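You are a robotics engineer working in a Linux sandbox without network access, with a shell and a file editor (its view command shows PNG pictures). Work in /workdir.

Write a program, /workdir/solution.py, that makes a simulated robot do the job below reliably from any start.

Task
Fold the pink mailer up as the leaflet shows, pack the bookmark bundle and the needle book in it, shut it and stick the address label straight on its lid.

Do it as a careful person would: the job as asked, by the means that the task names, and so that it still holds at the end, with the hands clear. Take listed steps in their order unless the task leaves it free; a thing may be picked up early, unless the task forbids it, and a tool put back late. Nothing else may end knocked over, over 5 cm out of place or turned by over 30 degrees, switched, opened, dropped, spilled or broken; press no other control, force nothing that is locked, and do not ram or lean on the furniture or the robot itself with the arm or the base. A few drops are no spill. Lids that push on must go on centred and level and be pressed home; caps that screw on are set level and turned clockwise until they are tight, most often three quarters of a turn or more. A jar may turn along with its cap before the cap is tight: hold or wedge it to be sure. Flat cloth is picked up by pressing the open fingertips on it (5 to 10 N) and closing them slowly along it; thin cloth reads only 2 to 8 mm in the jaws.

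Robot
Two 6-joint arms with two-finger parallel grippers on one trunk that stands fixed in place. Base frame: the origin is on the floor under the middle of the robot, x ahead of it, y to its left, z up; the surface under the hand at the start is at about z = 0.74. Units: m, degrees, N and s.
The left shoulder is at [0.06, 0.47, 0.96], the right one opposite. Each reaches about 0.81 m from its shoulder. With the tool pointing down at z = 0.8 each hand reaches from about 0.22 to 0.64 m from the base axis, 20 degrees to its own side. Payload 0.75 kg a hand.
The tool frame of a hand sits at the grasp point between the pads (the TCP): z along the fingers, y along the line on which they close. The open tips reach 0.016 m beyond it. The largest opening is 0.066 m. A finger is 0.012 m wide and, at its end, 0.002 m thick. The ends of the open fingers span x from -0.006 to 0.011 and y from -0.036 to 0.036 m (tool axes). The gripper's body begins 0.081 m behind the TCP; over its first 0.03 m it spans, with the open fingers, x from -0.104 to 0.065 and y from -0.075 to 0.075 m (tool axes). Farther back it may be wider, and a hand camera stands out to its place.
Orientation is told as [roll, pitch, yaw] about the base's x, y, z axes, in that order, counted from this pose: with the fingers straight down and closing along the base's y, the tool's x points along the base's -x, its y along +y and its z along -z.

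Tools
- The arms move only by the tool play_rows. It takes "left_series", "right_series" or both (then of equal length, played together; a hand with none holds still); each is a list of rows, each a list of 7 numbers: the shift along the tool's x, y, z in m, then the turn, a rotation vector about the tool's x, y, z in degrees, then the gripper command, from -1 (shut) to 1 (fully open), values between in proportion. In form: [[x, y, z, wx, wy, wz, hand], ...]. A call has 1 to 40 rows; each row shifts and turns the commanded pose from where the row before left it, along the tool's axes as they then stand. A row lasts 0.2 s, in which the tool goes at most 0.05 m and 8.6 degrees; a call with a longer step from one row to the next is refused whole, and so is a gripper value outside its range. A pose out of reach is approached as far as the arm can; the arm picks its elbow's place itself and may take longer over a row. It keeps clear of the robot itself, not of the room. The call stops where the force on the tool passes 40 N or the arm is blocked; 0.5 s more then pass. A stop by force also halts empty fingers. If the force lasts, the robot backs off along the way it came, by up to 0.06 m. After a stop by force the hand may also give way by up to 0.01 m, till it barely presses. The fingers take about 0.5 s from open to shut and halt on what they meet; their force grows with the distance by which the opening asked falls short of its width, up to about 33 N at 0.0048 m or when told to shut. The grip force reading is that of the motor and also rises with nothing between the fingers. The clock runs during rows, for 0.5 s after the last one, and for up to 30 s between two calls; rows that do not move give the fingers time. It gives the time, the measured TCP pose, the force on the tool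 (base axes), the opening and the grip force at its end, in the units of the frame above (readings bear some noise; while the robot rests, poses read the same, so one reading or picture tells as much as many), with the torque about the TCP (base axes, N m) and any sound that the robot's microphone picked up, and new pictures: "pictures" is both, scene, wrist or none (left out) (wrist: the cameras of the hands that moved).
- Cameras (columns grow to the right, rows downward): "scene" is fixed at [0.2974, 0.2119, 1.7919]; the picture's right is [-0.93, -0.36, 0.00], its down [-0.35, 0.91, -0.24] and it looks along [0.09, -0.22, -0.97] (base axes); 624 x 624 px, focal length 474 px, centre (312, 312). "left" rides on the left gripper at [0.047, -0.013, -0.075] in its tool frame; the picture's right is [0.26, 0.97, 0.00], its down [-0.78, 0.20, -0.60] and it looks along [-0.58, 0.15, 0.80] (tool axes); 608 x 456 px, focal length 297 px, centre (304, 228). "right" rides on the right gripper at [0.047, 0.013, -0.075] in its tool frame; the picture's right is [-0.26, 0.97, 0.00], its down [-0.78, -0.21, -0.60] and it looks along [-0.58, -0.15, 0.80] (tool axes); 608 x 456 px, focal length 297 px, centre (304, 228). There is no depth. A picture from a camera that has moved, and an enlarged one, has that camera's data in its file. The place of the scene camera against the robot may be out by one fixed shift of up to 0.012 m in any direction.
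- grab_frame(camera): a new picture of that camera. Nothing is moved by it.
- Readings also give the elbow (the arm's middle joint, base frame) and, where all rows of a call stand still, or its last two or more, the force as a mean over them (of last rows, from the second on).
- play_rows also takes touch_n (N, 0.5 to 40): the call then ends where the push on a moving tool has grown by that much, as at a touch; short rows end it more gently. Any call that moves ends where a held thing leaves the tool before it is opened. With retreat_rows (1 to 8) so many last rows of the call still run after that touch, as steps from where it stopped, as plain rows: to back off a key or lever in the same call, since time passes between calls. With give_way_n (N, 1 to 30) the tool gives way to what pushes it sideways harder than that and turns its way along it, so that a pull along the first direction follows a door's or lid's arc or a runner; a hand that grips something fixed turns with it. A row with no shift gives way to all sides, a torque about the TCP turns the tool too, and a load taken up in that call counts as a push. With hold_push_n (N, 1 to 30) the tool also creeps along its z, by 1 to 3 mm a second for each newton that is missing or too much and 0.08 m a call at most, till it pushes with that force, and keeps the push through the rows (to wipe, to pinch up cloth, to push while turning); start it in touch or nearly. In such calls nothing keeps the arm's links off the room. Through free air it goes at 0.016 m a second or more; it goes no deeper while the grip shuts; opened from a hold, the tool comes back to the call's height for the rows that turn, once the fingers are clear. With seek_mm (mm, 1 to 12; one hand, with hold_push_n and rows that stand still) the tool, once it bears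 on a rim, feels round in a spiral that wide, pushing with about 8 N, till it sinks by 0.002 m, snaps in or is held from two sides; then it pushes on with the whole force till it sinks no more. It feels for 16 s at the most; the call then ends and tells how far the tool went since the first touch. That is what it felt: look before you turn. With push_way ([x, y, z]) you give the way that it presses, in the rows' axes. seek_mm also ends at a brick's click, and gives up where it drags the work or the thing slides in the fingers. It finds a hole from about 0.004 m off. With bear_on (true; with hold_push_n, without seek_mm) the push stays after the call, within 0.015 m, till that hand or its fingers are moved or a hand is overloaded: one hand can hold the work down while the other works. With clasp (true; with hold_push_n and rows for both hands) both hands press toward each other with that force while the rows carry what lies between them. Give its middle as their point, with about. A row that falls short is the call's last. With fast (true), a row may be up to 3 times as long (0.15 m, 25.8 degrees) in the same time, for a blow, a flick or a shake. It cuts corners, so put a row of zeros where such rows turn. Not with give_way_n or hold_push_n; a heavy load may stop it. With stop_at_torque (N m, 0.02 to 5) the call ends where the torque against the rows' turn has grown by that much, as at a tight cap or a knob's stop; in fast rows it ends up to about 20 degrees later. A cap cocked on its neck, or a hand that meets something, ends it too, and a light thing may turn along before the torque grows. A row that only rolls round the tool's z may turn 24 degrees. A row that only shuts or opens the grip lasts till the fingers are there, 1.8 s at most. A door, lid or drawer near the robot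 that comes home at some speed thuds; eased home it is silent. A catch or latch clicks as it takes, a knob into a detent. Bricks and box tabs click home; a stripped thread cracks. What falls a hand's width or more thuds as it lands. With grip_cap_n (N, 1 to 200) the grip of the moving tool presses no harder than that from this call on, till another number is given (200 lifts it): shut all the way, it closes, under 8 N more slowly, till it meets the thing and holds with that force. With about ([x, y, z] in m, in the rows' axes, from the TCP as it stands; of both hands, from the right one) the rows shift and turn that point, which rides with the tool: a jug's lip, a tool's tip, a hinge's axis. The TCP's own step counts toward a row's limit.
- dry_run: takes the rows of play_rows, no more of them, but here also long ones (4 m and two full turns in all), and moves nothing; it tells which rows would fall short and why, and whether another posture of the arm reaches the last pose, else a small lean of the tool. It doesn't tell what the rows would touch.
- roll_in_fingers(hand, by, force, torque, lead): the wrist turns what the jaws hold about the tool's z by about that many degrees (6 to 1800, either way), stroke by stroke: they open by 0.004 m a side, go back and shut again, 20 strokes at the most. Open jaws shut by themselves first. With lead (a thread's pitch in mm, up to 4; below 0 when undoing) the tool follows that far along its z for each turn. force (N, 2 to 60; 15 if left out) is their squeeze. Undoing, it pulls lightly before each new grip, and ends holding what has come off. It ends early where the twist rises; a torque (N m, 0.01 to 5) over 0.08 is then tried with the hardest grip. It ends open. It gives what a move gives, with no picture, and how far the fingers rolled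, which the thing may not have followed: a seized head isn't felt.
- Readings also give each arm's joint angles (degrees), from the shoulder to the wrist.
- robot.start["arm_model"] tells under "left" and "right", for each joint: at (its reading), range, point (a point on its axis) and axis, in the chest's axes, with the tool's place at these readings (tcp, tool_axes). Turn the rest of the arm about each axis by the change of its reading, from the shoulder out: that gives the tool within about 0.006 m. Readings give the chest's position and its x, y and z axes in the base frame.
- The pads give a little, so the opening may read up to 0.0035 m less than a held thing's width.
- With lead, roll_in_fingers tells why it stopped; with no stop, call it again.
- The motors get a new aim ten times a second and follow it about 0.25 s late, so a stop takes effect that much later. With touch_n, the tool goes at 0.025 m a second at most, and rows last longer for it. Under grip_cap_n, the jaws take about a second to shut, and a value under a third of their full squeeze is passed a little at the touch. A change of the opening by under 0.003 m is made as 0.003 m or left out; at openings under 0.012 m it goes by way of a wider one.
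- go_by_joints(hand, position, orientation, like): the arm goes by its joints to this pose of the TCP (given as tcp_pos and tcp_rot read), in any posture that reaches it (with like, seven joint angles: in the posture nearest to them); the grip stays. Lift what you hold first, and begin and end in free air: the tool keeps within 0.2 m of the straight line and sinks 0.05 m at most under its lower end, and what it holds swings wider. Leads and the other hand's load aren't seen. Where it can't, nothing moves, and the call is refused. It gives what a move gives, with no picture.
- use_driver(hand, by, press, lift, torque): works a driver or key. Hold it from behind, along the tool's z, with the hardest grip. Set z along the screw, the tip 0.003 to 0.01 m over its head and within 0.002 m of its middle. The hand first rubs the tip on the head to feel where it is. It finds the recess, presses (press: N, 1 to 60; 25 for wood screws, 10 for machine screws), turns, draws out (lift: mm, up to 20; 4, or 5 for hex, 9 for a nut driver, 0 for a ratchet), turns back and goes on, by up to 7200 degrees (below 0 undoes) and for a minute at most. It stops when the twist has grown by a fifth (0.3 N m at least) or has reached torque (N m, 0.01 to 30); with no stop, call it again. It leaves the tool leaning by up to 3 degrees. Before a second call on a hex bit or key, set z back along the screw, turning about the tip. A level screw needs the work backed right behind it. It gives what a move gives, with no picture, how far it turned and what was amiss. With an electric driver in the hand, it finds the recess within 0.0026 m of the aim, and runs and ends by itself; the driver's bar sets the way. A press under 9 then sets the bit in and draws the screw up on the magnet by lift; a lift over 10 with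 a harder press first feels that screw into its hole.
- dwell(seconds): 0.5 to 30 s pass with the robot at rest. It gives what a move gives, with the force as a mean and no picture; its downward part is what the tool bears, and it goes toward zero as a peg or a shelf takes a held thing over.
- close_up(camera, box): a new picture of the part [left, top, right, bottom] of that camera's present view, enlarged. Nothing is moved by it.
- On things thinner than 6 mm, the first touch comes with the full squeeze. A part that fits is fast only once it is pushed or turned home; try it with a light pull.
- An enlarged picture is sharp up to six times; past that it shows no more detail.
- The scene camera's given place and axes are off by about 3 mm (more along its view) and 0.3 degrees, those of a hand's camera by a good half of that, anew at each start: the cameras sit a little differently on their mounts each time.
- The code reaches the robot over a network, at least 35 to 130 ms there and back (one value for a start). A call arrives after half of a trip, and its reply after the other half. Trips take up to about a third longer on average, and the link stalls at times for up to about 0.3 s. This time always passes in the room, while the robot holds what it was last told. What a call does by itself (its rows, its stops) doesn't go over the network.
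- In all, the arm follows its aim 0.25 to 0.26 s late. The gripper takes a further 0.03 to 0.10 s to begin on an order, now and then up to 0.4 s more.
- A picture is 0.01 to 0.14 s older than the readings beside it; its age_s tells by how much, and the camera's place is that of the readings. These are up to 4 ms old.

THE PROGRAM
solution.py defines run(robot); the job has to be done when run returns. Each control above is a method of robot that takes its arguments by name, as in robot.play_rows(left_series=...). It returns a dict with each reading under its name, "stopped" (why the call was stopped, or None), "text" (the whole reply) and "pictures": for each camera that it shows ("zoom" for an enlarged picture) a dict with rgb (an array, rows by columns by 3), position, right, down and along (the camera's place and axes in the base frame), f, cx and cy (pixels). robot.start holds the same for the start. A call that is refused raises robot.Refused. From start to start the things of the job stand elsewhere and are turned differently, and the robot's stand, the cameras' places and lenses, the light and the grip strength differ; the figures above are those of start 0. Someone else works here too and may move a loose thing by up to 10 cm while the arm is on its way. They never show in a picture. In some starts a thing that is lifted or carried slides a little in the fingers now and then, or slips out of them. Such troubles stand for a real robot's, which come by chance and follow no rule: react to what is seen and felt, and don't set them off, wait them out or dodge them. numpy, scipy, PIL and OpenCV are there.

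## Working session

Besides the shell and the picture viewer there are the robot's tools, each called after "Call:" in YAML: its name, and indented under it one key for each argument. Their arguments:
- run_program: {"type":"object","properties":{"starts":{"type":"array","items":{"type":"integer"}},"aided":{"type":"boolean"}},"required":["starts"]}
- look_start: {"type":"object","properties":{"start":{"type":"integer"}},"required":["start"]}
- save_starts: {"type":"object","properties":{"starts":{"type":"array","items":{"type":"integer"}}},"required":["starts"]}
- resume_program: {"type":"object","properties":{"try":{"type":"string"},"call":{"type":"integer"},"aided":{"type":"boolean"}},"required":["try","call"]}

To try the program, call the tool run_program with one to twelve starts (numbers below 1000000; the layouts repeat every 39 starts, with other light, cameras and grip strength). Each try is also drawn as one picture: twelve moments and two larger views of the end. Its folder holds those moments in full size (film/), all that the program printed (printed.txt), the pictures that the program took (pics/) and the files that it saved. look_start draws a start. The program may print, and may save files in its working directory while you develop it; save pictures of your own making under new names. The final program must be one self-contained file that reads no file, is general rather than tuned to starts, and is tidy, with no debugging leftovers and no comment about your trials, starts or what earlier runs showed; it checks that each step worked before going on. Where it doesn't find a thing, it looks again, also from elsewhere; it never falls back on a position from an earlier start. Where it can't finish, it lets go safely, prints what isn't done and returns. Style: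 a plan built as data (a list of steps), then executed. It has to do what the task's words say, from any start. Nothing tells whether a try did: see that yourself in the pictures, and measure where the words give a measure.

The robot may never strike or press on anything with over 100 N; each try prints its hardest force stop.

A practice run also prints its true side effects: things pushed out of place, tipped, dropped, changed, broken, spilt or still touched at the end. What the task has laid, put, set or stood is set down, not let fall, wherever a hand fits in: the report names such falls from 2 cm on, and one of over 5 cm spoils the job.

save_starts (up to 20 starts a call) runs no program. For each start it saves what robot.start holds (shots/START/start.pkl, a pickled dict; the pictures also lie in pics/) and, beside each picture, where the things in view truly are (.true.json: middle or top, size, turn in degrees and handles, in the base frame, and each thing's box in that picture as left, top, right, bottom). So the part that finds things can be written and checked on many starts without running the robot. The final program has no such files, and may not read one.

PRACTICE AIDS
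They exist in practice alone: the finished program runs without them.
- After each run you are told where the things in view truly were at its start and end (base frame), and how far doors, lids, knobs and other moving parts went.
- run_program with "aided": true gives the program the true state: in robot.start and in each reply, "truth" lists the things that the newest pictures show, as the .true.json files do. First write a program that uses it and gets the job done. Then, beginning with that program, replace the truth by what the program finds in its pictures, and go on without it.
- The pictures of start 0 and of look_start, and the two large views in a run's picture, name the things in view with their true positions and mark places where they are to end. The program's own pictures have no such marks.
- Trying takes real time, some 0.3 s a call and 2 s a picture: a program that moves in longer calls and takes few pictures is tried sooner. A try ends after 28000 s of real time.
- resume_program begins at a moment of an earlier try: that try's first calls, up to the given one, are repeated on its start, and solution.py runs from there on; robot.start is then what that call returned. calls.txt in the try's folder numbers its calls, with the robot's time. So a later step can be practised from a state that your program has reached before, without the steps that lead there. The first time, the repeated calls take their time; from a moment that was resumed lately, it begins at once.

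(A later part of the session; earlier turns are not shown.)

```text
truly, at the end (base frame, m): pink mailer middle [0.362, 0.03, 0.741], turned -77.0 degrees; address label middle [0.366, 0.009, 0.8], turned -76.0 degrees; label feeder middle [0.419, -0.407, 0.777], turned -89.0 degrees; white order tray middle [0.321, 0.348, 0.746], turned -3.0 degrees; pink mailer left wall top middle [0.343, 0.115, 0.8], turned to 92.9 degrees (shut 90.0, open 0.0); pink mailer left outer wall middle [0.342, 0.118, 0.771], turned to 89.5 degrees (shut 90.0, open 0.0); pink mailer left inner wall middle [0.343, 0.111, 0.771], turned to 86.4 degrees (shut 90.0, open 0.0); pink mailer left front ear middle [0.314, 0.108, 0.77], turned to 89.4 degrees (shut 90.0, open 0.0); pink mailer left lid wing middle [0.346, 0.105, 0.777], turned to 95.9 degrees (shut 90.0, open 0.0); yellow t-shirt middle [0.55, -0.63, 0.78], its own corners (two of the hem, then the upper outer ends) [[0.537, -0.66, 0.751], [0.546, -0.602, 0.747], [0.521, -0.544, 0.746], [0.604, -0.68, 0.746]], the middle of its top edge [0.554, -0.587, 0.791], 17% lying open; pink mailer right wall top middle [0.382, -0.056, 0.8], turned to 93.3 degrees (shut 90.0, open 0.0); pink mailer right front ear middle [0.354, -0.062, 0.77], turned to 89.4 degrees (shut 90.0, open 0.0); pink mailer right outer wall middle [0.383, -0.059, 0.771], turned to 89.5 degrees (shut 90.0, open 0.0); pink mailer right inner wall middle [0.381, -0.052, 0.771], turned to 86.0 degrees (shut 90.0, open 0.0); pink mailer right lid wing middle [0.381, -0.045, 0.777], turned to 95.6 degrees (shut 90.0, open 0.0); pink mailer lid middle [0.363, 0.03, 0.798], turned to 91.5 degrees (shut 90.0, open 0.0)
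truly, parts that move: pink mailer right back ear turns from 90 (shut) to 0 (open) degrees: 0 at the start, -51.3 to 161.9 on the way, 89.5 at the end; pink mailer right outer wall turns from 90 (shut) to 0 (open) degrees: -0 at the start, -5.4 to 90.6 on the way, 89.5 at the end; pink mailer back wall turns from 90 (shut) to 0 (open) degrees: -0 at the start, -0 to 152.7 on the way, 91.2 at the end; pink mailer right wall top turns from 90 (shut) to 0 (open) degrees: -0 at the start, -0.4 to 98.4 on the way, 93.3 at the end; pink mailer right lid wing turns from 90 (shut) to 0 (open) degrees: 0 at the start, 0 to 162.6 on the way, 95.6 at the end; pink mailer right inner wall turns from 90 (shut) to 0 (open) degrees: -0 at the start, -0 to 112.8 on the way, 86 at the end; pink mailer lid turns from 90 (shut) to 0 (open) degrees: -0 at the start, -56.9 to 91.5 on the way, 91.5 at the end; pink mailer right front ear turns from 90 (shut) to 0 (open) degrees: -0 at the start, -31.5 to 161.1 on the way, 89.4 at the end
Done: find the things.
Done: raise the back wall.
Done: stand the back wall up.
Done: raise the front wall.
Done: stand the front wall up.
Done: fold the left front ear in.
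Done: fold the left back ear in.
Done: raise the left side.
Done: roll the left side in and lock it.
Done: fold the right front ear in.
Done: fold the right back ear in.
Done: raise the right side.
Done: roll the right side in and lock it.
Done: bend the tuck flap.
Done: fold the right wing in.
Done: fold the left wing in.
Done: set the mailer out for packing.
Done: pack the bookmark bundle.
Done: pack the needle book.
Done: shut the lid.
Done: peel the label off its feeder.
Done: lay the label on the lid.
Done: let go of the label.
Done: rub the label down.
Done: take the hands away.

start 598: the program ran to its end; ended at 1365 s after 945 calls; force stops 0; side effects: none; picture: runs/121_start598/film.png
truly, at the start (base frame, m): pink mailer middle [0.332, -0.012, 0.741], turned -103.0 degrees; bookmark bundle middle [0.454, 0.358, 0.753], turned 95.0 degrees; pink mailer inside top [0.336, -0.013, 0.743], turned -103.0 degrees; needle book middle [0.559, 0.364, 0.753], turned 89.0 degrees; address label middle [0.378, -0.301, 0.815], turned -90.0 degrees; pink mailer left inner wall middle [0.374, 0.169, 0.741], turned to -0.0 degrees (shut 90.0, open 0.0); pink mailer left wall top middle [0.366, 0.137, 0.741], turned to -0.0 degrees (shut 90.0, open 0.0); pink mailer left outer wall middle [0.359, 0.105, 0.741], turned to -0.0 degrees (shut 90.0, open 0.0); pink mailer left front ear middle [0.279, 0.113, 0.741], turned to -0.0 degrees (shut 90.0, open 0.0); pink mailer right front ear middle [0.23, -0.101, 0.741], turned to -0.0 degrees (shut 90.0, open 0.0); pink mailer front wall middle [0.253, 0.006, 0.741], turned to 0.0 degrees (shut 90.0, open 0.0); pink mailer right outer wall middle [0.305, -0.129, 0.741], turned to -0.0 degrees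 (shut 90.0, open 0.0); pink mailer left back ear middle [0.434, 0.077, 0.741], turned to 0.0 degrees (shut 90.0, open 0.0); pink mailer right wall top middle [0.297, -0.161, 0.741], turned to -0.0 degrees (shut 90.0, open 0.0); pink mailer right back ear middle [0.385, -0.137, 0.741], turned to 0.0 degrees (shut 90.0, open 0.0); pink mailer right inner wall middle [0.29, -0.193, 0.741], turned to -0.0 degrees (shut 90.0, open 0.0)
truly, at the end (base frame, m): pink mailer middle [0.379, 0.027, 0.741], turned -79.0 degrees; address label middle [0.386, 0.007, 0.8], turned -80.0 degrees; label feeder middle [0.427, -0.301, 0.777], turned -90.0 degrees; white order tray middle [0.509, 0.361, 0.746], turned 93.0 degrees; yellow t-shirt middle [0.55, -0.53, 0.78], its own corners (two of the hem, then the upper outer ends) [[0.537, -0.56, 0.751], [0.546, -0.502, 0.747], [0.521, -0.444, 0.746], [0.604, -0.58, 0.746]], the middle of its top edge [0.554, -0.487, 0.791], 17% lying open; pink mailer left wall top middle [0.363, 0.113, 0.8], turned to 93.2 degrees (shut 90.0, open 0.0); pink mailer left outer wall middle [0.363, 0.116, 0.771], turned to 89.5 degrees (shut 90.0, open 0.0); pink mailer left inner wall middle [0.364, 0.109, 0.771], turned to 86.1 degrees (shut 90.0, open 0.0); pink mailer left lid wing middle [0.366, 0.103, 0.777], turned to 95.5 degrees (shut 90.0, open 0.0); pink mailer right wall top middle [0.395, -0.059, 0.8], turned to 93.4 degrees (shut 90.0, open 0.0); pink mailer right front ear middle [0.367, -0.065, 0.77], turned to 89.4 degrees (shut 90.0, open 0.0); pink mailer right outer wall middle [0.396, -0.063, 0.771], turned to 89.5 degrees (shut 90.0, open 0.0); pink mailer right inner wall middle [0.395, -0.056, 0.771], turned to 85.9 degrees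 (shut 90.0, open 0.0); pink mailer right lid wing middle [0.395, -0.049, 0.777], turned to 96.1 degrees (shut 90.0, open 0.0); pink mailer lid middle [0.38, 0.027, 0.798], turned to 91.5 degrees (shut 90.0, open 0.0); cream sewing basket middle [0.652, -0.522, 0.767], turned -90.0 degrees
truly, parts that move: pink mailer left inner wall turns from 90 (shut) to 0 (open) degrees: -0 at the start, -0 to 111.2 on the way, 86.1 at the end; pink mailer left wall top turns from 90 (shut) to 0 (open) degrees: -0 at the start, -0.7 to 98.2 on the way, 93.2 at the end; pink mailer left outer wall turns from 90 (shut) to 0 (open) degrees: -0 at the start, -4 to 90.5 on the way, 89.5 at the end; pink mailer left front ear turns from 90 (shut) to 0 (open) degrees: -0 at the start, -27.9 to 164 on the way, 89.4 at the end; pink mailer right front ear turns from 90 (shut) to 0 (open) degrees: -0 at the start, -27.6 to 158.8 on the way, 89.4 at the end; pink mailer front wall turns from 90 (shut) to 0 (open) degrees: 0 at the start, 0 to 146.2 on the way, 89.3 at the end; pink mailer right outer wall turns from 90 (shut) to 0 (open) degrees: -0 at the start, -4.4 to 90.6 on the way, 89.5 at the end; pink mailer left back ear turns from 90 (shut) to 0 (open) degrees: 0 at the start, -54.4 to 163.6 on the way, 89.5 at the end
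Done: find the things.
Done: raise the back wall.
Done: stand the back wall up.
Done: raise the front wall.
Done: stand the front wall up.
Trouble: the mailer has moved.
Done: fold the left front ear in.
Done: fold the left back ear in.
Done: raise the left side.
Done: roll the left side in and lock it.
Done: fold the right front ear in.
Done: fold the right back ear in.
Done: raise the right side.
Done: roll the right side in and lock it.
Done: bend the tuck flap.
Done: fold the right wing in.
Done: fold the left wing in.
Done: set the mailer out for packing.
Done: pack the bookmark bundle.
Done: pack the needle book.
Done: shut the lid.
Done: peel the label off its feeder.
Done: lay the label on the lid.
Done: let go of the label.
Done: rub the label down.
Done: take the hands away.

start 600: the program ran to its end; ended at 1287 s after 867 calls; force stops 0; side effects: none; picture: runs/121_start600/film.png
truly, at the start (base frame, m): pink mailer middle [0.355, 0.021, 0.741], turned -85.0 degrees; bookmark bundle middle [0.568, 0.413, 0.753], turned -8.0 degrees; pink mailer inside top [0.359, 0.021, 0.743], turned -85.0 degrees; needle book middle [0.551, 0.309, 0.753], turned -14.0 degrees; address label middle [0.392, -0.383, 0.815], turned -79.0 degrees; pink mailer right outer wall middle [0.365, -0.099, 0.741], turned to -0.0 degrees (shut 90.0, open 0.0); pink mailer right wall top middle [0.368, -0.132, 0.741], turned to -0.0 degrees (shut 90.0, open 0.0); pink mailer right front ear middle [0.285, -0.095, 0.741], turned to -0.0 degrees (shut 90.0, open 0.0); pink mailer right inner wall middle [0.37, -0.164, 0.741], turned to -0.0 degrees (shut 90.0, open 0.0); pink mailer right back ear middle [0.443, -0.082, 0.741], turned to 0.0 degrees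 (shut 90.0, open 0.0); pink mailer front wall middle [0.275, 0.015, 0.741], turned to 0.0 degrees (shut 90.0, open 0.0); pink mailer back wall middle [0.436, 0.028, 0.741], turned to -0.0 degrees (shut 90.0, open 0.0); pink mailer left inner wall middle [0.34, 0.206, 0.741], turned to -0.0 degrees (shut 90.0, open 0.0); pink mailer right lid wing middle [0.524, -0.067, 0.741], turned to 0.0 degrees (shut 90.0, open 0.0); pink mailer left wall top middle [0.343, 0.174, 0.741], turned to -0.0 degrees (shut 90.0, open 0.0); pink mailer left outer wall middle [0.346, 0.141, 0.741], turned to -0.0 degrees (shut 90.0, open 0.0)
truly, at the end (base frame, m): pink mailer middle [0.353, 0.042, 0.741], turned -88.0 degrees; address label middle [0.356, 0.021, 0.8], turned -89.0 degrees; label feeder middle [0.44, -0.375, 0.777], turned -79.0 degrees; pink mailer left wall top middle [0.35, 0.129, 0.8], turned to 93.0 degrees (shut 90.0, open 0.0); pink mailer left outer wall middle [0.35, 0.133, 0.771], turned to 89.5 degrees (shut 90.0, open 0.0); pink mailer left front ear middle [0.32, 0.128, 0.77], turned to 89.4 degrees (shut 90.0, open 0.0); white order tray middle [0.558, 0.358, 0.746], turned -10.0 degrees; pink mailer left inner wall middle [0.35, 0.126, 0.771], turned to 86.3 degrees (shut 90.0, open 0.0); pink mailer left lid wing middle [0.351, 0.119, 0.777], turned to 95.7 degrees (shut 90.0, open 0.0); pink mailer right wall top middle [0.355, -0.046, 0.8], turned to 93.1 degrees (shut 90.0, open 0.0); pink mailer right front ear middle [0.326, -0.047, 0.77], turned to 89.4 degrees (shut 90.0, open 0.0); pink mailer lid middle [0.353, 0.042, 0.798], turned to 91.5 degrees (shut 90.0, open 0.0); pink mailer right outer wall middle [0.355, -0.049, 0.771], turned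 to 89.5 degrees (shut 90.0, open 0.0); pink mailer right inner wall middle [0.355, -0.042, 0.771], turned to 86.2 degrees (shut 90.0, open 0.0); pink mailer front wall middle [0.301, 0.04, 0.771], turned to 89.3 degrees (shut 90.0, open 0.0); pink mailer tuck flap middle [0.304, 0.04, 0.77], turned to 88.1 degrees (shut 90.0, open 0.0)
truly, parts that move: pink mailer right outer wall turns from 90 (shut) to 0 (open) degrees: -0 at the start, -5.1 to 90.5 on the way, 89.5 at the end; pink mailer right wall top turns from 90 (shut) to 0 (open) degrees: -0 at the start, -0.2 to 98.4 on the way, 93.1 at the end; pink mailer right front ear turns from 90 (shut) to 0 (open) degrees: -0 at the start, -30.5 to 160.7 on the way, 89.4 at the end; pink mailer right inner wall turns from 90 (shut) to 0 (open) degrees: -0 at the start, -0 to 116.6 on the way, 86.2 at the end; pink mailer right back ear turns from 90 (shut) to 0 (open) degrees: 0 at the start, -59.4 to 162.2 on the way, 89.4 at the end; pink mailer front wall turns from 90 (shut) to 0 (open) degrees: 0 at the start, 0 to 147.5 on the way, 89.3 at the end; pink mailer back wall turns from 90 (shut) to 0 (open) degrees: -0 at the start, -0.1 to 155.1 on the way, 91.2 at the end; pink mailer left inner wall turns from 90 (shut) to 0 (open) degrees: -0 at the start, -0 to 112.1 on the way, 86.3 at the end
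Done: find the things.
Done: raise the back wall.
Done: stand the back wall up.
Done: raise the front wall.
Done: stand the front wall up.
Done: fold the left front ear in.
Done: fold the left back ear in.
Done: raise the left side.
Done: roll the left side in and lock it.
Done: fold the right front ear in.
Done: fold the right back ear in.
Done: raise the right side.
Done: roll the right side in and lock it.
Done: bend the tuck flap.
Done: fold the right wing in.
Done: fold the left wing in.
Done: set the mailer out for packing.
Done: pack the bookmark bundle.
Done: pack the needle book.
Done: shut the lid.
Done: peel the label off its feeder.
Done: lay the label on the lid.
Done: let go of the label.
Done: rub the label down.
Done: take the hands away.

start 601: the program ran to its end; ended at 1301 s after 901 calls; force stops 0; side effects: none; picture: runs/121_start601/film.png
truly, at the start (base frame, m): pink mailer middle [0.374, -0.001, 0.741], turned -63.0 degrees; bookmark bundle middle [0.452, 0.29, 0.753], turned 86.0 degrees; pink mailer inside top [0.378, 0.001, 0.743], turned -63.0 degrees; needle book middle [0.557, 0.279, 0.753], turned 80.0 degrees; address label middle [0.418, -0.375, 0.815], turned -106.0 degrees; pink mailer right front ear middle [0.353, -0.135, 0.741], turned to -0.0 degrees (shut 90.0, open 0.0); pink mailer right outer wall middle [0.428, -0.109, 0.741], turned to -0.0 degrees (shut 90.0, open 0.0); pink mailer front wall middle [0.302, -0.037, 0.741], turned to 0.0 degrees (shut 90.0, open 0.0); pink mailer right wall top middle [0.443, -0.138, 0.741], turned to -0.0 degrees (shut 90.0, open 0.0); pink mailer right inner wall middle [0.458, -0.166, 0.741], turned to -0.0 degrees (shut 90.0, open 0.0); pink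 mailer left inner wall middle [0.291, 0.165, 0.741], turned to -0.0 degrees (shut 90.0, open 0.0); pink mailer left back ear middle [0.396, 0.133, 0.741], turned to 0.0 degrees (shut 90.0, open 0.0); pink mailer left wall top middle [0.305, 0.136, 0.741], turned to -0.0 degrees (shut 90.0, open 0.0); pink mailer left outer wall middle [0.32, 0.107, 0.741], turned to -0.0 degrees (shut 90.0, open 0.0); pink mailer left lid wing middle [0.472, 0.162, 0.741], turned to 0.0 degrees (shut 90.0, open 0.0); pink mailer right back ear middle [0.495, -0.063, 0.741], turned to 0.0 degrees (shut 90.0, open 0.0)
truly, at the end (base frame, m): pink mailer middle [0.384, 0.044, 0.741], turned -79.0 degrees; address label middle [0.391, 0.024, 0.8], turned -79.0 degrees; label feeder middle [0.463, -0.39, 0.777], turned -106.0 degrees; white order tray middle [0.507, 0.284, 0.746], turned 84.0 degrees; pink mailer left wall top middle [0.367, 0.13, 0.8], turned to 93.4 degrees (shut 90.0, open 0.0); pink mailer left outer wall middle [0.366, 0.133, 0.771], turned to 89.5 degrees (shut 90.0, open 0.0); pink mailer left front ear middle [0.338, 0.124, 0.77], turned to 89.4 degrees (shut 90.0, open 0.0); pink mailer left inner wall middle [0.368, 0.126, 0.771], turned to 85.9 degrees (shut 90.0, open 0.0); pink mailer left lid wing middle [0.37, 0.121, 0.777], turned to 93.9 degrees (shut 90.0, open 0.0); pink mailer lid middle [0.384, 0.044, 0.798], turned to 91.5 degrees (shut 90.0, open 0.0); pink mailer right front ear middle [0.372, -0.048, 0.77], turned to 89.4 degrees (shut 90.0, open 0.0); pink mailer right wall top middle [0.401, -0.042, 0.8], turned to 93.7 degrees (shut 90.0, open 0.0); pink mailer right outer wall middle [0.401, -0.046, 0.771], turned to 89.5 degrees (shut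 90.0, open 0.0); pink mailer front wall middle [0.333, 0.034, 0.771], turned to 89.3 degrees (shut 90.0, open 0.0); pink mailer tuck flap middle [0.336, 0.034, 0.77], turned to 88.1 degrees (shut 90.0, open 0.0); pink mailer back wall middle [0.434, 0.054, 0.771], turned to 91.2 degrees (shut 90.0, open 0.0)
truly, parts that move: pink mailer right front ear turns from 90 (shut) to 0 (open) degrees: -0 at the start, -34.8 to 160.7 on the way, 89.4 at the end; pink mailer right outer wall turns from 90 (shut) to 0 (open) degrees: -0 at the start, -4.8 to 90.6 on the way, 89.5 at the end; pink mailer front wall turns from 90 (shut) to 0 (open) degrees: 0 at the start, 0 to 148.5 on the way, 89.3 at the end; pink mailer right wall top turns from 90 (shut) to 0 (open) degrees: -0 at the start, -0.3 to 98.4 on the way, 93.7 at the end; pink mailer right inner wall turns from 90 (shut) to 0 (open) degrees: -0 at the start, -0 to 110.3 on the way, 85.6 at the end; pink mailer left inner wall turns from 90 (shut) to 0 (open) degrees: -0 at the start, -0 to 110.8 on the way, 85.9 at the end; pink mailer left back ear turns from 90 (shut) to 0 (open) degrees: 0 at the start, -57.1 to 161.9 on the way, 89.5 at the end; pink mailer left wall top turns from 90 (shut) to 0 (open) degrees: -0 at the start, -0.6 to 98.3 on the way, 93.4 at the end
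Done: find the things.
Done: raise the back wall.
Done: stand the back wall up.
Done: raise the front wall.
Done: stand the front wall up.
Done: fold the left front ear in.
Done: fold the left back ear in.
Done: raise the left side.
Done: roll the left side in and lock it.
Done: fold the right front ear in.
Done: fold the right back ear in.
Done: raise the right side.
Done: roll the right side in and lock it.
Done: bend the tuck flap.
Done: fold the right wing in.
Done: fold the left wing in.
Done: set the mailer out for packing.
Done: pack the bookmark bundle.
Done: pack the needle book.
Done: shut the lid.
Done: peel the label off its feeder.
Done: lay the label on the lid.
Done: let go of the label.
Done: rub the label down.
Done: take the hands away.

start 603: the program ran to its end; ended at 1300 s after 903 calls; force stops 0; side effects: none; picture: runs/121_start603/film.png
truly, at the start (base frame, m): pink mailer middle [0.384, -0.012, 0.741], turned -114.0 degrees; bookmark bundle middle [0.578, 0.332, 0.753], turned -114.0 degrees; pink mailer inside top [0.388, -0.013, 0.743], turned -114.0 degrees; needle book middle [0.484, 0.378, 0.753], turned -120.0 degrees; address label middle [0.388, -0.379, 0.815], turned -71.0 degrees; pink mailer right back ear middle [0.413, -0.144, 0.741], turned to 0.0 degrees (shut 90.0, open 0.0); pink mailer right outer wall middle [0.336, -0.122, 0.741], turned to -0.0 degrees (shut 90.0, open 0.0); pink mailer right wall top middle [0.322, -0.152, 0.741], turned to -0.0 degrees (shut 90.0, open 0.0); pink mailer back wall middle [0.458, -0.044, 0.741], turned to -0.0 degrees (shut 90.0, open 0.0); pink mailer right lid wing middle [0.49, -0.169, 0.741], turned to 0.0 degrees (shut 90.0, open 0.0); pink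 mailer right inner wall middle [0.309, -0.181, 0.741], turned to -0.0 degrees (shut 90.0, open 0.0); pink mailer lid middle [0.531, -0.076, 0.741], turned to -0.0 degrees (shut 90.0, open 0.0); pink mailer right front ear middle [0.267, -0.08, 0.741], turned to -0.0 degrees (shut 90.0, open 0.0); pink mailer front wall middle [0.31, 0.021, 0.741], turned to 0.0 degrees (shut 90.0, open 0.0); pink mailer tuck flap middle [0.6, -0.107, 0.741], turned to -0.0 degrees (shut 90.0, open 0.0); label feeder middle [0.434, -0.364, 0.777], turned -71.0 degrees
truly, at the end (base frame, m): address label middle [0.379, 0.017, 0.8], turned -78.0 degrees; label feeder middle [0.434, -0.364, 0.777], turned -71.0 degrees; white order tray middle [0.529, 0.356, 0.746], turned -116.0 degrees; pink mailer left wall top middle [0.356, 0.123, 0.8], turned to 92.7 degrees (shut 90.0, open 0.0); pink mailer left outer wall middle [0.356, 0.126, 0.771], turned to 89.5 degrees (shut 90.0, open 0.0); pink mailer left front ear middle [0.328, 0.117, 0.77], turned to 89.4 degrees (shut 90.0, open 0.0); pink mailer left inner wall middle [0.357, 0.119, 0.772], turned to 86.6 degrees (shut 90.0, open 0.0); pink mailer left lid wing middle [0.36, 0.113, 0.777], turned to 94.7 degrees (shut 90.0, open 0.0); pink mailer right wall top middle [0.391, -0.049, 0.8], turned to 93.5 degrees (shut 90.0, open 0.0); pink mailer right front ear middle [0.362, -0.055, 0.77], turned to 89.4 degrees (shut 90.0, open 0.0); pink mailer right outer wall middle [0.392, -0.052, 0.771], turned to 89.5 degrees (shut 90.0, open 0.0); pink mailer lid middle [0.374, 0.037, 0.798], turned to 91.5 degrees (shut 90.0, open 0.0); pink mailer right inner wall middle [0.39, -0.045, 0.771], turned to 85.8 degrees (shut 90.0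, open 0.0); yellow t-shirt middle [0.601, -0.629, 0.78], its own corners (two of the hem, then the upper outer ends) [[0.587, -0.66, 0.751], [0.597, -0.602, 0.747], [0.571, -0.544, 0.746], [0.654, -0.68, 0.746]], the middle of its top edge [0.604, -0.587, 0.791], 17% lying open; pink mailer right lid wing middle [0.39, -0.039, 0.777], turned to 94.8 degrees (shut 90.0, open 0.0); pink mailer back wall middle [0.424, 0.047, 0.771], turned to 91.2 degrees (shut 90.0, open 0.0)
truly, parts that move: pink mailer right back ear turns from 90 (shut) to 0 (open) degrees: 0 at the start, -65 to 161 on the way, 89.5 at the end; pink mailer right outer wall turns from 90 (shut) to 0 (open) degrees: -0 at the start, -3.6 to 90.5 on the way, 89.5 at the end; pink mailer right wall top turns from 90 (shut) to 0 (open) degrees: -0 at the start, -0.3 to 98.4 on the way, 93.5 at the end; pink mailer back wall turns from 90 (shut) to 0 (open) degrees: -0 at the start, -0.1 to 156.9 on the way, 91.2 at the end; pink mailer right lid wing turns from 90 (shut) to 0 (open) degrees: 0 at the start, 0 to 165 on the way, 94.8 at the end; pink mailer right inner wall turns from 90 (shut) to 0 (open) degrees: -0 at the start, -0 to 116.5 on the way, 85.8 at the end; pink mailer lid turns from 90 (shut) to 0 (open) degrees: -0 at the start, -61.9 to 91.5 on the way, 91.5 at the end; pink mailer right front ear turns from 90 (shut) to 0 (open) degrees: -0 at the start, -29.3 to 161.8 on the way, 89.4 at the end
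Done: find the things.
Done: raise the back wall.
Done: stand the back wall up.
Done: raise the front wall.
Done: stand the front wall up.
Done: fold the left front ear in.
Done: fold the left back ear in.
Done: raise the left side.
Done: roll the left side in and lock it.
Done: fold the right front ear in.
Done: fold the right back ear in.
Done: raise the right side.
Done: roll the right side in and lock it.
Done: bend the tuck flap.
Done: fold the right wing in.
Done: fold the left wing in.
Done: set the mailer out for packing.
Done: pack the bookmark bundle.
Done: pack the needle book.
Done: shut the lid.
Done: peel the label off its feeder.
Done: lay the label on the lid.
Done: let go of the label.
Done: rub the label down.
Done: take the hands away.

start 608: the program ran to its end; ended at 1265 s after 874 calls; force stops 0; side effects: none; picture: runs/121_start608/film.png
truly, at the start (base frame, m): pink mailer middle [0.277, -0.027, 0.741], turned -113.0 degrees; bookmark bundle middle [0.473, 0.371, 0.753], turned -16.0 degrees; pink mailer inside top [0.28, -0.029, 0.743], turned -113.0 degrees; needle book middle [0.441, 0.271, 0.753], turned -22.0 degrees; address label middle [0.319, -0.408, 0.815], turned -83.0 degrees; pink mailer back wall middle [0.352, -0.059, 0.741], turned to -0.0 degrees (shut 90.0, open 0.0); pink mailer right back ear middle [0.307, -0.16, 0.741], turned to 0.0 degrees (shut 90.0, open 0.0); pink mailer lid middle [0.425, -0.09, 0.741], turned to -0.0 degrees (shut 90.0, open 0.0); pink mailer right lid wing middle [0.385, -0.183, 0.741], turned to 0.0 degrees (shut 90.0, open 0.0); pink mailer right outer wall middle [0.23, -0.138, 0.741], turned to -0.0 degrees (shut 90.0, open 0.0); pink mailer left back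 ear middle [0.393, 0.043, 0.741], turned to 0.0 degrees (shut 90.0, open 0.0); pink mailer right wall top middle [0.217, -0.169, 0.741], turned to -0.0 degrees (shut 90.0, open 0.0); pink mailer left lid wing middle [0.464, 0.003, 0.741], turned to 0.0 degrees (shut 90.0, open 0.0); pink mailer front wall middle [0.202, 0.004, 0.741], turned to 0.0 degrees (shut 90.0, open 0.0); pink mailer left outer wall middle [0.324, 0.084, 0.741], turned to -0.0 degrees (shut 90.0, open 0.0); pink mailer tuck flap middle [0.494, -0.12, 0.741], turned to -0.0 degrees (shut 90.0, open 0.0)
truly, at the end (base frame, m): pink mailer middle [0.353, 0.023, 0.741], turned -85.0 degrees; address label middle [0.357, 0.005, 0.8], turned -86.0 degrees; label feeder middle [0.367, -0.402, 0.777], turned -83.0 degrees; white order tray middle [0.456, 0.318, 0.746], turned -18.0 degrees; pink mailer left wall top middle [0.346, 0.11, 0.8], turned to 93.4 degrees (shut 90.0, open 0.0); pink mailer left outer wall middle [0.345, 0.114, 0.771], turned to 89.5 degrees (shut 90.0, open 0.0); pink mailer left front ear middle [0.316, 0.108, 0.77], turned to 89.4 degrees (shut 90.0, open 0.0); pink mailer left inner wall middle [0.346, 0.107, 0.771], turned to 85.9 degrees (shut 90.0, open 0.0); pink mailer left lid wing middle [0.348, 0.1, 0.777], turned to 95.2 degrees (shut 90.0, open 0.0); yellow t-shirt middle [0.5, -0.63, 0.78], its own corners (two of the hem, then the upper outer ends) [[0.487, -0.66, 0.751], [0.496, -0.602, 0.747], [0.471, -0.544, 0.746], [0.554, -0.68, 0.746]], the middle of its top edge [0.504, -0.587, 0.791], 17% lying open; pink mailer right wall top middle [0.361, -0.064, 0.8], turned to 93.0 degrees (shut 90.0, open 0.0); pink mailer right front ear middle [0.332,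 -0.067, 0.77], turned to 89.4 degrees (shut 90.0, open 0.0); pink mailer right outer wall middle [0.361, -0.068, 0.771], turned to 89.5 degrees (shut 90.0, open 0.0); pink mailer right inner wall middle [0.361, -0.061, 0.771], turned to 86.3 degrees (shut 90.0, open 0.0); pink mailer right lid wing middle [0.361, -0.055, 0.777], turned to 93.7 degrees (shut 90.0, open 0.0); pink mailer lid middle [0.354, 0.023, 0.798], turned to 91.5 degrees (shut 90.0, open 0.0)
truly, parts that move: pink mailer back wall turns from 90 (shut) to 0 (open) degrees: -0 at the start, -0.1 to 154 on the way, 91.2 at the end; pink mailer right back ear turns from 90 (shut) to 0 (open) degrees: 0 at the start, -55.7 to 162.4 on the way, 89.5 at the end; pink mailer lid turns from 90 (shut) to 0 (open) degrees: -0 at the start, -59.5 to 91.5 on the way, 91.5 at the end; pink mailer right lid wing turns from 90 (shut) to 0 (open) degrees: 0 at the start, 0 to 159.5 on the way, 93.7 at the end; pink mailer right outer wall turns from 90 (shut) to 0 (open) degrees: -0 at the start, -6 to 90.6 on the way, 89.5 at the end; pink mailer left back ear turns from 90 (shut) to 0 (open) degrees: 0 at the start, -55.7 to 154.4 on the way, 89.5 at the end; pink mailer right wall top turns from 90 (shut) to 0 (open) degrees: -0 at the start, -0.5 to 98.4 on the way, 93 at the end; pink mailer left lid wing turns from 90 (shut) to 0 (open) degrees: 0 at the start, -0.9 to 164.2 on the way, 95.2 at the end
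Done: find the things.
Done: raise the back wall.
Done: stand the back wall up.
Done: raise the front wall.
Done: stand the front wall up.
Done: fold the left front ear in.
Done: fold the left back ear in.
Done: raise the left side.
Done: roll the left side in and lock it.
Done: fold the right front ear in.
Done: fold the right back ear in.
Done: raise the right side.
Done: roll the right side in and lock it.
Done: bend the tuck flap.
Done: fold the right wing in.
Done: fold the left wing in.
Done: set the mailer out for packing.
Done: pack the bookmark bundle.
Done: pack the needle book.
Done: shut the lid.
Done: peel the label off its feeder.
Done: lay the label on the lid.
Done: let go of the label.
Done: rub the label down.
Done: take the hands away.

start 610: the program ran to its end; ended at 1356 s after 963 calls; force stops 0; side effects: none; picture: runs/121_start610/film.png
truly, at the start (base frame, m): pink mailer middle [0.267, 0.012, 0.741], turned -87.0 degrees; bookmark bundle middle [0.43, 0.296, 0.753], turned -137.0 degrees; pink mailer inside top [0.271, 0.012, 0.743], turned -87.0 degrees; needle book middle [0.361, 0.375, 0.753], turned -143.0 degrees; address label middle [0.308, -0.376, 0.815], turned -118.0 degrees; pink mailer right back ear middle [0.352, -0.094, 0.741], turned to 0.0 degrees (shut 90.0, open 0.0); pink mailer back wall middle [0.348, 0.016, 0.741], turned to -0.0 degrees (shut 90.0, open 0.0); pink mailer right lid wing middle [0.433, -0.081, 0.741], turned to 0.0 degrees (shut 90.0, open 0.0); pink mailer right outer wall middle [0.273, -0.109, 0.741], turned to -0.0 degrees (shut 90.0, open 0.0); pink mailer lid middle [0.427, 0.02, 0.741], turned to -0.0 degrees (shut 90.0, open 0.0); pink mailer right wall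 top middle [0.275, -0.141, 0.741], turned to -0.0 degrees (shut 90.0, open 0.0); pink mailer right inner wall middle [0.277, -0.173, 0.741], turned to -0.0 degrees (shut 90.0, open 0.0); white order tray middle [0.394, 0.337, 0.746], turned -139.0 degrees; pink mailer right front ear middle [0.193, -0.102, 0.741], turned to -0.0 degrees (shut 90.0, open 0.0); pink mailer front wall middle [0.186, 0.008, 0.741], turned to 0.0 degrees (shut 90.0, open 0.0); pink mailer tuck flap middle [0.503, 0.024, 0.741], turned to -0.0 degrees (shut 90.0, open 0.0)
truly, at the end (base frame, m): address label middle [0.381, 0.013, 0.8], turned -80.0 degrees; label feeder middle [0.35, -0.399, 0.777], turned -118.0 degrees; white order tray middle [0.394, 0.337, 0.746], turned -139.0 degrees; pink mailer left wall top middle [0.357, 0.116, 0.8], turned to 93.4 degrees (shut 90.0, open 0.0); pink mailer left outer wall middle [0.356, 0.12, 0.771], turned to 89.5 degrees (shut 90.0, open 0.0); pink mailer left front ear middle [0.328, 0.111, 0.77], turned to 89.4 degrees (shut 90.0, open 0.0); pink mailer left inner wall middle [0.358, 0.113, 0.771], turned to 85.9 degrees (shut 90.0, open 0.0); yellow t-shirt middle [0.501, -0.629, 0.78], its own corners (two of the hem, then the upper outer ends) [[0.487, -0.66, 0.751], [0.497, -0.602, 0.747], [0.471, -0.544, 0.746], [0.554, -0.68, 0.746]], the middle of its top edge [0.504, -0.587, 0.791], 17% lying open; pink mailer left lid wing middle [0.36, 0.107, 0.777], turned to 92.9 degrees (shut 90.0, open 0.0); pink mailer right wall top middle [0.388, -0.056, 0.8], turned to 93.5 degrees (shut 90.0, open 0.0); pink mailer right front ear middle [0.359, -0.061, 0.77], turned to 89.4 degrees (shut 90.0, open 0.0); pink mailer right outer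 wall middle [0.389, -0.059, 0.771], turned to 89.5 degrees (shut 90.0, open 0.0); pink mailer right inner wall middle [0.388, -0.052, 0.771], turned to 85.8 degrees (shut 90.0, open 0.0); pink mailer right lid wing middle [0.388, -0.047, 0.777], turned to 92.6 degrees (shut 90.0, open 0.0); pink mailer lid middle [0.373, 0.03, 0.798], turned to 91.5 degrees (shut 90.0, open 0.0); cream sewing basket middle [0.602, -0.622, 0.767], turned -90.0 degrees
truly, parts that move: pink mailer right back ear turns from 90 (shut) to 0 (open) degrees: 0 at the start, -53.6 to 163.8 on the way, 89.5 at the end; pink mailer back wall turns from 90 (shut) to 0 (open) degrees: -0 at the start, -0 to 153.4 on the way, 91.2 at the end; pink mailer right lid wing turns from 90 (shut) to 0 (open) degrees: 0 at the start, 0 to 159.6 on the way, 92.6 at the end; pink mailer right outer wall turns from 90 (shut) to 0 (open) degrees: -0 at the start, -7.7 to 90.6 on the way, 89.5 at the end; pink mailer lid turns from 90 (shut) to 0 (open) degrees: -0 at the start, -57.8 to 91.5 on the way, 91.5 at the end; pink mailer right wall top turns from 90 (shut) to 0 (open) degrees: -0 at the start, -0.3 to 98.3 on the way, 93.5 at the end; pink mailer right inner wall turns from 90 (shut) to 0 (open) degrees: -0 at the start, -0 to 119.2 on the way, 85.8 at the end; pink mailer right front ear turns from 90 (shut) to 0 (open) degrees: -0 at the start, -27.9 to 156.3 on the way, 89.4 at the end
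Done: find the things.
Done: raise the back wall.
Done: stand the back wall up.
Done: raise the front wall.
Done: stand the front wall up.
Done: fold the left front ear in.
Done: fold the left back ear in.
Done: raise the left side.
Trouble: the left side has sprung back.
Done: roll the left side in and lock it.
Done: fold the right front ear in.
Done: fold the right back ear in.
Done: raise the right side.
Trouble: the right side has sprung back.
Done: roll the right side in and lock it.
Done: bend the tuck flap.
Done: fold the right wing in.
Done: fold the left wing in.
Done: set the mailer out for packing.
Done: pack the bookmark bundle.
Done: pack the needle book.
Done: shut the lid.
Done: peel the label off its feeder.
Done: lay the label on the lid.
Done: let go of the label.
Done: rub the label down.
Done: take the hands away.

start 617: the program ran to its end; ended at 1158 s after 814 calls; force stops 0; side effects: none; picture: runs/121_start617/film.png
truly, at the start (base frame, m): pink mailer middle [0.362, 0.046, 0.741], turned -95.0 degrees; bookmark bundle middle [0.423, 0.503, 0.753], turned -20.0 degrees; pink mailer inside top [0.366, 0.046, 0.743], turned -95.0 degrees; needle book middle [0.384, 0.406, 0.753], turned -26.0 degrees; address label middle [0.393, -0.313, 0.815], turned -56.0 degrees; pink mailer right front ear middle [0.272, -0.056, 0.741], turned to -0.0 degrees (shut 90.0, open 0.0); pink mailer front wall middle [0.281, 0.053, 0.741], turned to 0.0 degrees (shut 90.0, open 0.0); pink mailer right outer wall middle [0.351, -0.074, 0.741], turned to -0.0 degrees (shut 90.0, open 0.0); pink mailer left inner wall middle [0.379, 0.23, 0.741], turned to -0.0 degrees (shut 90.0, open 0.0); pink mailer right wall top middle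 [0.348, -0.107, 0.741], turned to -0.0 degrees (shut 90.0, open 0.0); pink mailer left wall top middle [0.376, 0.199, 0.741], turned to -0.0 degrees (shut 90.0, open 0.0); pink mailer right inner wall middle [0.345, -0.139, 0.741], turned to -0.0 degrees (shut 90.0, open 0.0); pink mailer left outer wall middle [0.373, 0.166, 0.741], turned to -0.0 degrees (shut 90.0, open 0.0); pink mailer left front ear middle [0.293, 0.163, 0.741], turned to -0.0 degrees (shut 90.0, open 0.0); pink mailer right back ear middle [0.431, -0.071, 0.741], turned to 0.0 degrees (shut 90.0, open 0.0); pink mailer back wall middle [0.443, 0.038, 0.741], turned to -0.0 degrees (shut 90.0, open 0.0)
truly, at the end (base frame, m): pink mailer middle [0.35, 0.013, 0.741], turned -80.0 degrees; address label middle [0.357, -0.01, 0.8], turned -81.0 degrees; white order tray middle [0.402, 0.452, 0.746], turned -22.0 degrees; label feeder middle [0.433, -0.286, 0.777], turned -55.0 degrees; pink mailer left wall top middle [0.334, 0.1, 0.8], turned to 93.2 degrees (shut 90.0, open 0.0); pink mailer left outer wall middle [0.334, 0.103, 0.771], turned to 89.5 degrees (shut 90.0, open 0.0); pink mailer left inner wall middle [0.335, 0.096, 0.771], turned to 86.1 degrees (shut 90.0, open 0.0); pink mailer left front ear middle [0.305, 0.094, 0.77], turned to 89.4 degrees (shut 90.0, open 0.0); pink mailer left lid wing middle [0.337, 0.09, 0.777], turned to 94.8 degrees (shut 90.0, open 0.0); pink mailer right wall top middle [0.365, -0.073, 0.8], turned to 93.3 degrees (shut 90.0, open 0.0); pink mailer right front ear middle [0.337, -0.078, 0.77], turned to 89.4 degrees (shut 90.0, open 0.0); yellow t-shirt middle [0.6, -0.53, 0.78], its own corners (two of the hem, then the upper outer ends) [[0.587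, -0.56, 0.751], [0.596, -0.502, 0.747], [0.571, -0.444, 0.746], [0.654, -0.58, 0.746]], the middle of its top edge [0.604, -0.487, 0.791], 17% lying open; pink mailer right outer wall middle [0.366, -0.076, 0.771], turned to 89.5 degrees (shut 90.0, open 0.0); pink mailer right inner wall middle [0.365, -0.069, 0.771], turned to 86.0 degrees (shut 90.0, open 0.0); pink mailer right lid wing middle [0.365, -0.063, 0.777], turned to 93.7 degrees (shut 90.0, open 0.0); pink mailer lid middle [0.35, 0.013, 0.798], turned to 91.5 degrees (shut 90.0, open 0.0)
truly, parts that move: pink mailer right front ear turns from 90 (shut) to 0 (open) degrees: -0 at the start, -42.6 to 163.1 on the way, 89.4 at the end; pink mailer front wall turns from 90 (shut) to 0 (open) degrees: 0 at the start, 0 to 150.3 on the way, 89.3 at the end; pink mailer right outer wall turns from 90 (shut) to 0 (open) degrees: -0 at the start, -7 to 90.6 on the way, 89.5 at the end; pink mailer left inner wall turns from 90 (shut) to 0 (open) degrees: -0 at the start, -0 to 117.8 on the way, 86.1 at the end; pink mailer right wall top turns from 90 (shut) to 0 (open) degrees: -0 at the start, -0.3 to 98.3 on the way, 93.3 at the end; pink mailer left wall top turns from 90 (shut) to 0 (open) degrees: -0 at the start, -0.7 to 98.2 on the way, 93.2 at the end; pink mailer right inner wall turns from 90 (shut) to 0 (open) degrees: -0 at the start, -0 to 119 on the way, 86 at the end; pink mailer left outer wall turns from 90 (shut) to 0 (open) degrees: -0 at the start, -6.2 to 90.5 on the way, 89.5 at the end
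Done: find the things.
Done: raise the back wall.
Done: stand the back wall up.
Done: raise the front wall.
Done: stand the front wall up.
Done: fold the left front ear in.
Done: fold the left back ear in.
Done: raise the left side.
Done: roll the left side in and lock it.
Done: fold the right front ear in.
Done: fold the right back ear in.
Done: raise the right side.
Done: roll the right side in and lock it.
Done: bend the tuck flap.
Done: fold the right wing in.
Done: fold the left wing in.
Done: set the mailer out for packing.
Done: pack the bookmark bundle.
Done: pack the needle book.
Done: shut the lid.
Done: peel the label off its feeder.
Done: lay the label on the lid.
Done: let go of the label.
Done: rub the label down.
Done: take the hands away.

start 619: the program ran to its end; ended at 1368 s after 909 calls; force stops 0; side effects: none; picture: runs/121_start619/film.png
truly, at the start (base frame, m): pink mailer middle [0.317, 0.169, 0.741], turned -65.0 degrees; bookmark bundle middle [0.437, 0.457, 0.753], turned -114.0 degrees; pink mailer inside top [0.321, 0.171, 0.743], turned -65.0 degrees; needle book middle [0.343, 0.504, 0.753], turned -120.0 degrees; address label middle [0.359, -0.224, 0.815], turned -106.0 degrees; pink mailer right front ear middle [0.293, 0.035, 0.741], turned to -0.0 degrees (shut 90.0, open 0.0); pink mailer right outer wall middle [0.369, 0.06, 0.741], turned to -0.0 degrees (shut 90.0, open 0.0); pink mailer right wall top middle [0.383, 0.03, 0.741], turned to -0.0 degrees (shut 90.0, open 0.0); pink mailer right inner wall middle [0.397, 0.002, 0.741], turned to -0.0 degrees (shut 90.0, open 0.0); pink mailer front wall middle [0.245, 0.134, 0.741], turned to 0.0 degrees (shut 90.0, open 0.0); pink mailer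 right back ear middle [0.437, 0.104, 0.741], turned to 0.0 degrees (shut 90.0, open 0.0); white order tray middle [0.388, 0.482, 0.746], turned -116.0 degrees; pink mailer back wall middle [0.391, 0.204, 0.741], turned to -0.0 degrees (shut 90.0, open 0.0); pink mailer left inner wall middle [0.238, 0.336, 0.741], turned to -0.0 degrees (shut 90.0, open 0.0); pink mailer left back ear middle [0.342, 0.302, 0.741], turned to 0.0 degrees (shut 90.0, open 0.0); pink mailer left front ear middle [0.198, 0.234, 0.741], turned to -0.0 degrees (shut 90.0, open 0.0)
truly, at the end (base frame, m): pink mailer middle [0.377, 0.048, 0.741], turned -79.0 degrees; address label middle [0.38, 0.031, 0.8], turned -79.0 degrees; white order tray middle [0.388, 0.482, 0.746], turned -116.0 degrees; label feeder middle [0.405, -0.238, 0.777], turned -106.0 degrees; yellow t-shirt middle [0.55, -0.479, 0.78], its own corners (two of the hem, then the upper outer ends) [[0.537, -0.51, 0.751], [0.547, -0.452, 0.747], [0.521, -0.394, 0.746], [0.604, -0.53, 0.746]], the middle of its top edge [0.554, -0.437, 0.791], 17% lying open; pink mailer left wall top middle [0.36, 0.134, 0.8], turned to 92.5 degrees (shut 90.0, open 0.0); pink mailer left outer wall middle [0.359, 0.137, 0.771], turned to 89.5 degrees (shut 90.0, open 0.0); pink mailer left inner wall middle [0.361, 0.13, 0.772], turned to 86.8 degrees (shut 90.0, open 0.0); pink mailer left lid wing middle [0.363, 0.125, 0.777], turned to 93.2 degrees (shut 90.0, open 0.0); pink mailer lid middle [0.377, 0.048, 0.798], turned to 91.5 degrees (shut 90.0, open 0.0); pink mailer front wall middle [0.326, 0.038, 0.771], turned to 89.3 degrees (shut 90.0, open 0.0); pink mailer tuck flap middle [0.329, 0.038, 0.77], turned to 88.1 degrees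 (shut 90.0, open 0.0); pink mailer back wall middle [0.427, 0.058, 0.771], turned to 91.2 degrees (shut 90.0, open 0.0); cream sewing basket middle [0.652, -0.472, 0.767], turned -90.0 degrees; pink mailer right front ear middle [0.365, -0.044, 0.77], turned to 89.4 degrees (shut 90.0, open 0.0); pink mailer right wall top middle [0.394, -0.038, 0.8], turned to 93.4 degrees (shut 90.0, open 0.0)
truly, parts that move: pink mailer right front ear turns from 90 (shut) to 0 (open) degrees: -0 at the start, -33.8 to 160.6 on the way, 89.4 at the end; pink mailer right outer wall turns from 90 (shut) to 0 (open) degrees: -0 at the start, -2.6 to 90.6 on the way, 89.5 at the end; pink mailer right wall top turns from 90 (shut) to 0 (open) degrees: -0 at the start, -0.3 to 98.4 on the way, 93.4 at the end; pink mailer right inner wall turns from 90 (shut) to 0 (open) degrees: -0 at the start, -0 to 118.7 on the way, 85.9 at the end; pink mailer front wall turns from 90 (shut) to 0 (open) degrees: 0 at the start, 0 to 148.3 on the way, 89.3 at the end; pink mailer right back ear turns from 90 (shut) to 0 (open) degrees: 0 at the start, -59.2 to 161.1 on the way, 89.5 at the end; pink mailer back wall turns from 90 (shut) to 0 (open) degrees: -0 at the start, -0.1 to 155 on the way, 91.2 at the end; pink mailer left inner wall turns from 90 (shut) to 0 (open) degrees: -0 at the start, -0 to 116.7 on the way, 86.8 at the end
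Done: find the things.
Done: raise the back wall.
Done: stand the back wall up.
Done: raise the front wall.
Done: stand the front wall up.
Done: fold the left front ear in.
Done: fold the left back ear in.
Done: raise the left side.
Done: roll the left side in and lock it.
Done: fold the right front ear in.
Done: fold the right back ear in.
Done: raise the right side.
Done: roll the right side in and lock it.
Done: bend the tuck flap.
Done: fold the right wing in.
Done: fold the left wing in.
Done: set the mailer out for packing.
Done: pack the bookmark bundle.
Done: pack the needle book.
Done: shut the lid.
Done: peel the label off its feeder.
Done: lay the label on the lid.
Done: let go of the label.
Done: rub the label down.
Done: take the hands away.

start 621: the program ran to its end; ended at 1371 s after 931 calls; force stops 0; side effects: none; picture: runs/121_start621/film.png
truly, at the start (base frame, m): pink mailer middle [0.238, 0.094, 0.741], turned -64.0 degrees; bookmark bundle middle [0.374, 0.381, 0.753], turned 86.0 degrees; pink mailer inside top [0.242, 0.096, 0.743], turned -64.0 degrees; needle book middle [0.478, 0.37, 0.753], turned 80.0 degrees; address label middle [0.313, -0.281, 0.815], turned -83.0 degrees; pink mailer right outer wall middle [0.291, -0.014, 0.741], turned to -0.0 degrees (shut 90.0, open 0.0); pink mailer right wall top middle [0.306, -0.044, 0.741], turned to -0.0 degrees (shut 90.0, open 0.0); pink mailer right inner wall middle [0.32, -0.072, 0.741], turned to -0.0 degrees (shut 90.0, open 0.0); pink mailer right back ear middle [0.358, 0.03, 0.741], turned to 0.0 degrees (shut 90.0, open 0.0); pink mailer right front ear middle [0.215, -0.04, 0.741], turned to -0.0 degrees (shut 90.0, open 0.0); pink mailer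 back wall middle [0.311, 0.13, 0.741], turned to -0.0 degrees (shut 90.0, open 0.0); pink mailer front wall middle [0.166, 0.058, 0.741], turned to 0.0 degrees (shut 90.0, open 0.0); white order tray middle [0.429, 0.375, 0.746], turned 84.0 degrees; pink mailer right lid wing middle [0.427, 0.074, 0.741], turned to 0.0 degrees (shut 90.0, open 0.0); pink mailer lid middle [0.382, 0.165, 0.741], turned to -0.0 degrees (shut 90.0, open 0.0); pink mailer left lid wing middle [0.338, 0.255, 0.741], turned to 0.0 degrees (shut 90.0, open 0.0)
truly, at the end (base frame, m): pink mailer middle [0.358, 0.028, 0.741], turned -78.0 degrees; address label middle [0.364, 0.007, 0.8], turned -79.0 degrees; label feeder middle [0.361, -0.275, 0.777], turned -83.0 degrees; white order tray middle [0.429, 0.375, 0.746], turned 84.0 degrees; yellow t-shirt middle [0.5, -0.53, 0.78], its own corners (two of the hem, then the upper outer ends) [[0.487, -0.56, 0.751], [0.496, -0.502, 0.747], [0.471, -0.444, 0.746], [0.554, -0.58, 0.746]], the middle of its top edge [0.504, -0.487, 0.791], 17% lying open; pink mailer left wall top middle [0.34, 0.114, 0.8], turned to 92.9 degrees (shut 90.0, open 0.0); pink mailer left outer wall middle [0.34, 0.117, 0.771], turned to 89.5 degrees (shut 90.0, open 0.0); pink mailer left inner wall middle [0.341, 0.11, 0.771], turned to 86.4 degrees (shut 90.0, open 0.0); pink mailer left front ear middle [0.312, 0.108, 0.77], turned to 89.4 degrees (shut 90.0, open 0.0); pink mailer left lid wing middle [0.343, 0.105, 0.777], turned to 93.6 degrees (shut 90.0, open 0.0); cream sewing basket middle [0.602, -0.522, 0.767], turned -90.0 degrees; pink mailer right wall top middle [0.376, -0.058, 0.8], turned to 93.4 degrees (shut 90.0, open 0.0); pink mailer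 right front ear middle [0.347, -0.064, 0.77], turned to 89.4 degrees (shut 90.0, open 0.0); pink mailer right outer wall middle [0.376, -0.061, 0.771], turned to 89.5 degrees (shut 90.0, open 0.0); pink mailer right inner wall middle [0.375, -0.054, 0.771], turned to 85.9 degrees (shut 90.0, open 0.0); pink mailer right lid wing middle [0.375, -0.048, 0.777], turned to 96.1 degrees (shut 90.0, open 0.0)
truly, parts that move: pink mailer right outer wall turns from 90 (shut) to 0 (open) degrees: -0 at the start, -3.5 to 90.6 on the way, 89.5 at the end; pink mailer right wall top turns from 90 (shut) to 0 (open) degrees: -0 at the start, -0.3 to 98.3 on the way, 93.4 at the end; pink mailer right inner wall turns from 90 (shut) to 0 (open) degrees: -0 at the start, -0 to 118.4 on the way, 85.9 at the end; pink mailer right back ear turns from 90 (shut) to 0 (open) degrees: 0 at the start, -55.5 to 159.5 on the way, 89.4 at the end; pink mailer right front ear turns from 90 (shut) to 0 (open) degrees: -0 at the start, -36.6 to 162.9 on the way, 89.4 at the end; pink mailer back wall turns from 90 (shut) to 0 (open) degrees: -0 at the start, -0.1 to 153.9 on the way, 91.2 at the end; pink mailer front wall turns from 90 (shut) to 0 (open) degrees: 0 at the start, 0 to 148.9 on the way, 89.3 at the end; pink mailer right lid wing turns from 90 (shut) to 0 (open) degrees: 0 at the start, 0 to 164 on the way, 96.1 at the end
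Done: find the things.
Done: raise the back wall.
Done: stand the back wall up.
Done: raise the front wall.
Done: stand the front wall up.
Done: fold the left front ear in.
Done: fold the left back ear in.
Done: raise the left side.
Done: roll the left side in and lock it.
Done: fold the right front ear in.
Done: fold the right back ear in.
Done: raise the right side.
Done: roll the right side in and lock it.
Done: bend the tuck flap.
Done: fold the right wing in.
Done: fold the left wing in.
Done: set the mailer out for packing.
Done: pack the bookmark bundle.
Done: pack the needle book.
Done: shut the lid.
Done: peel the label off its feeder.
Done: lay the label on the lid.
Done: let go of the label.
Done: rub the label down.
Done: take the hands away.
```

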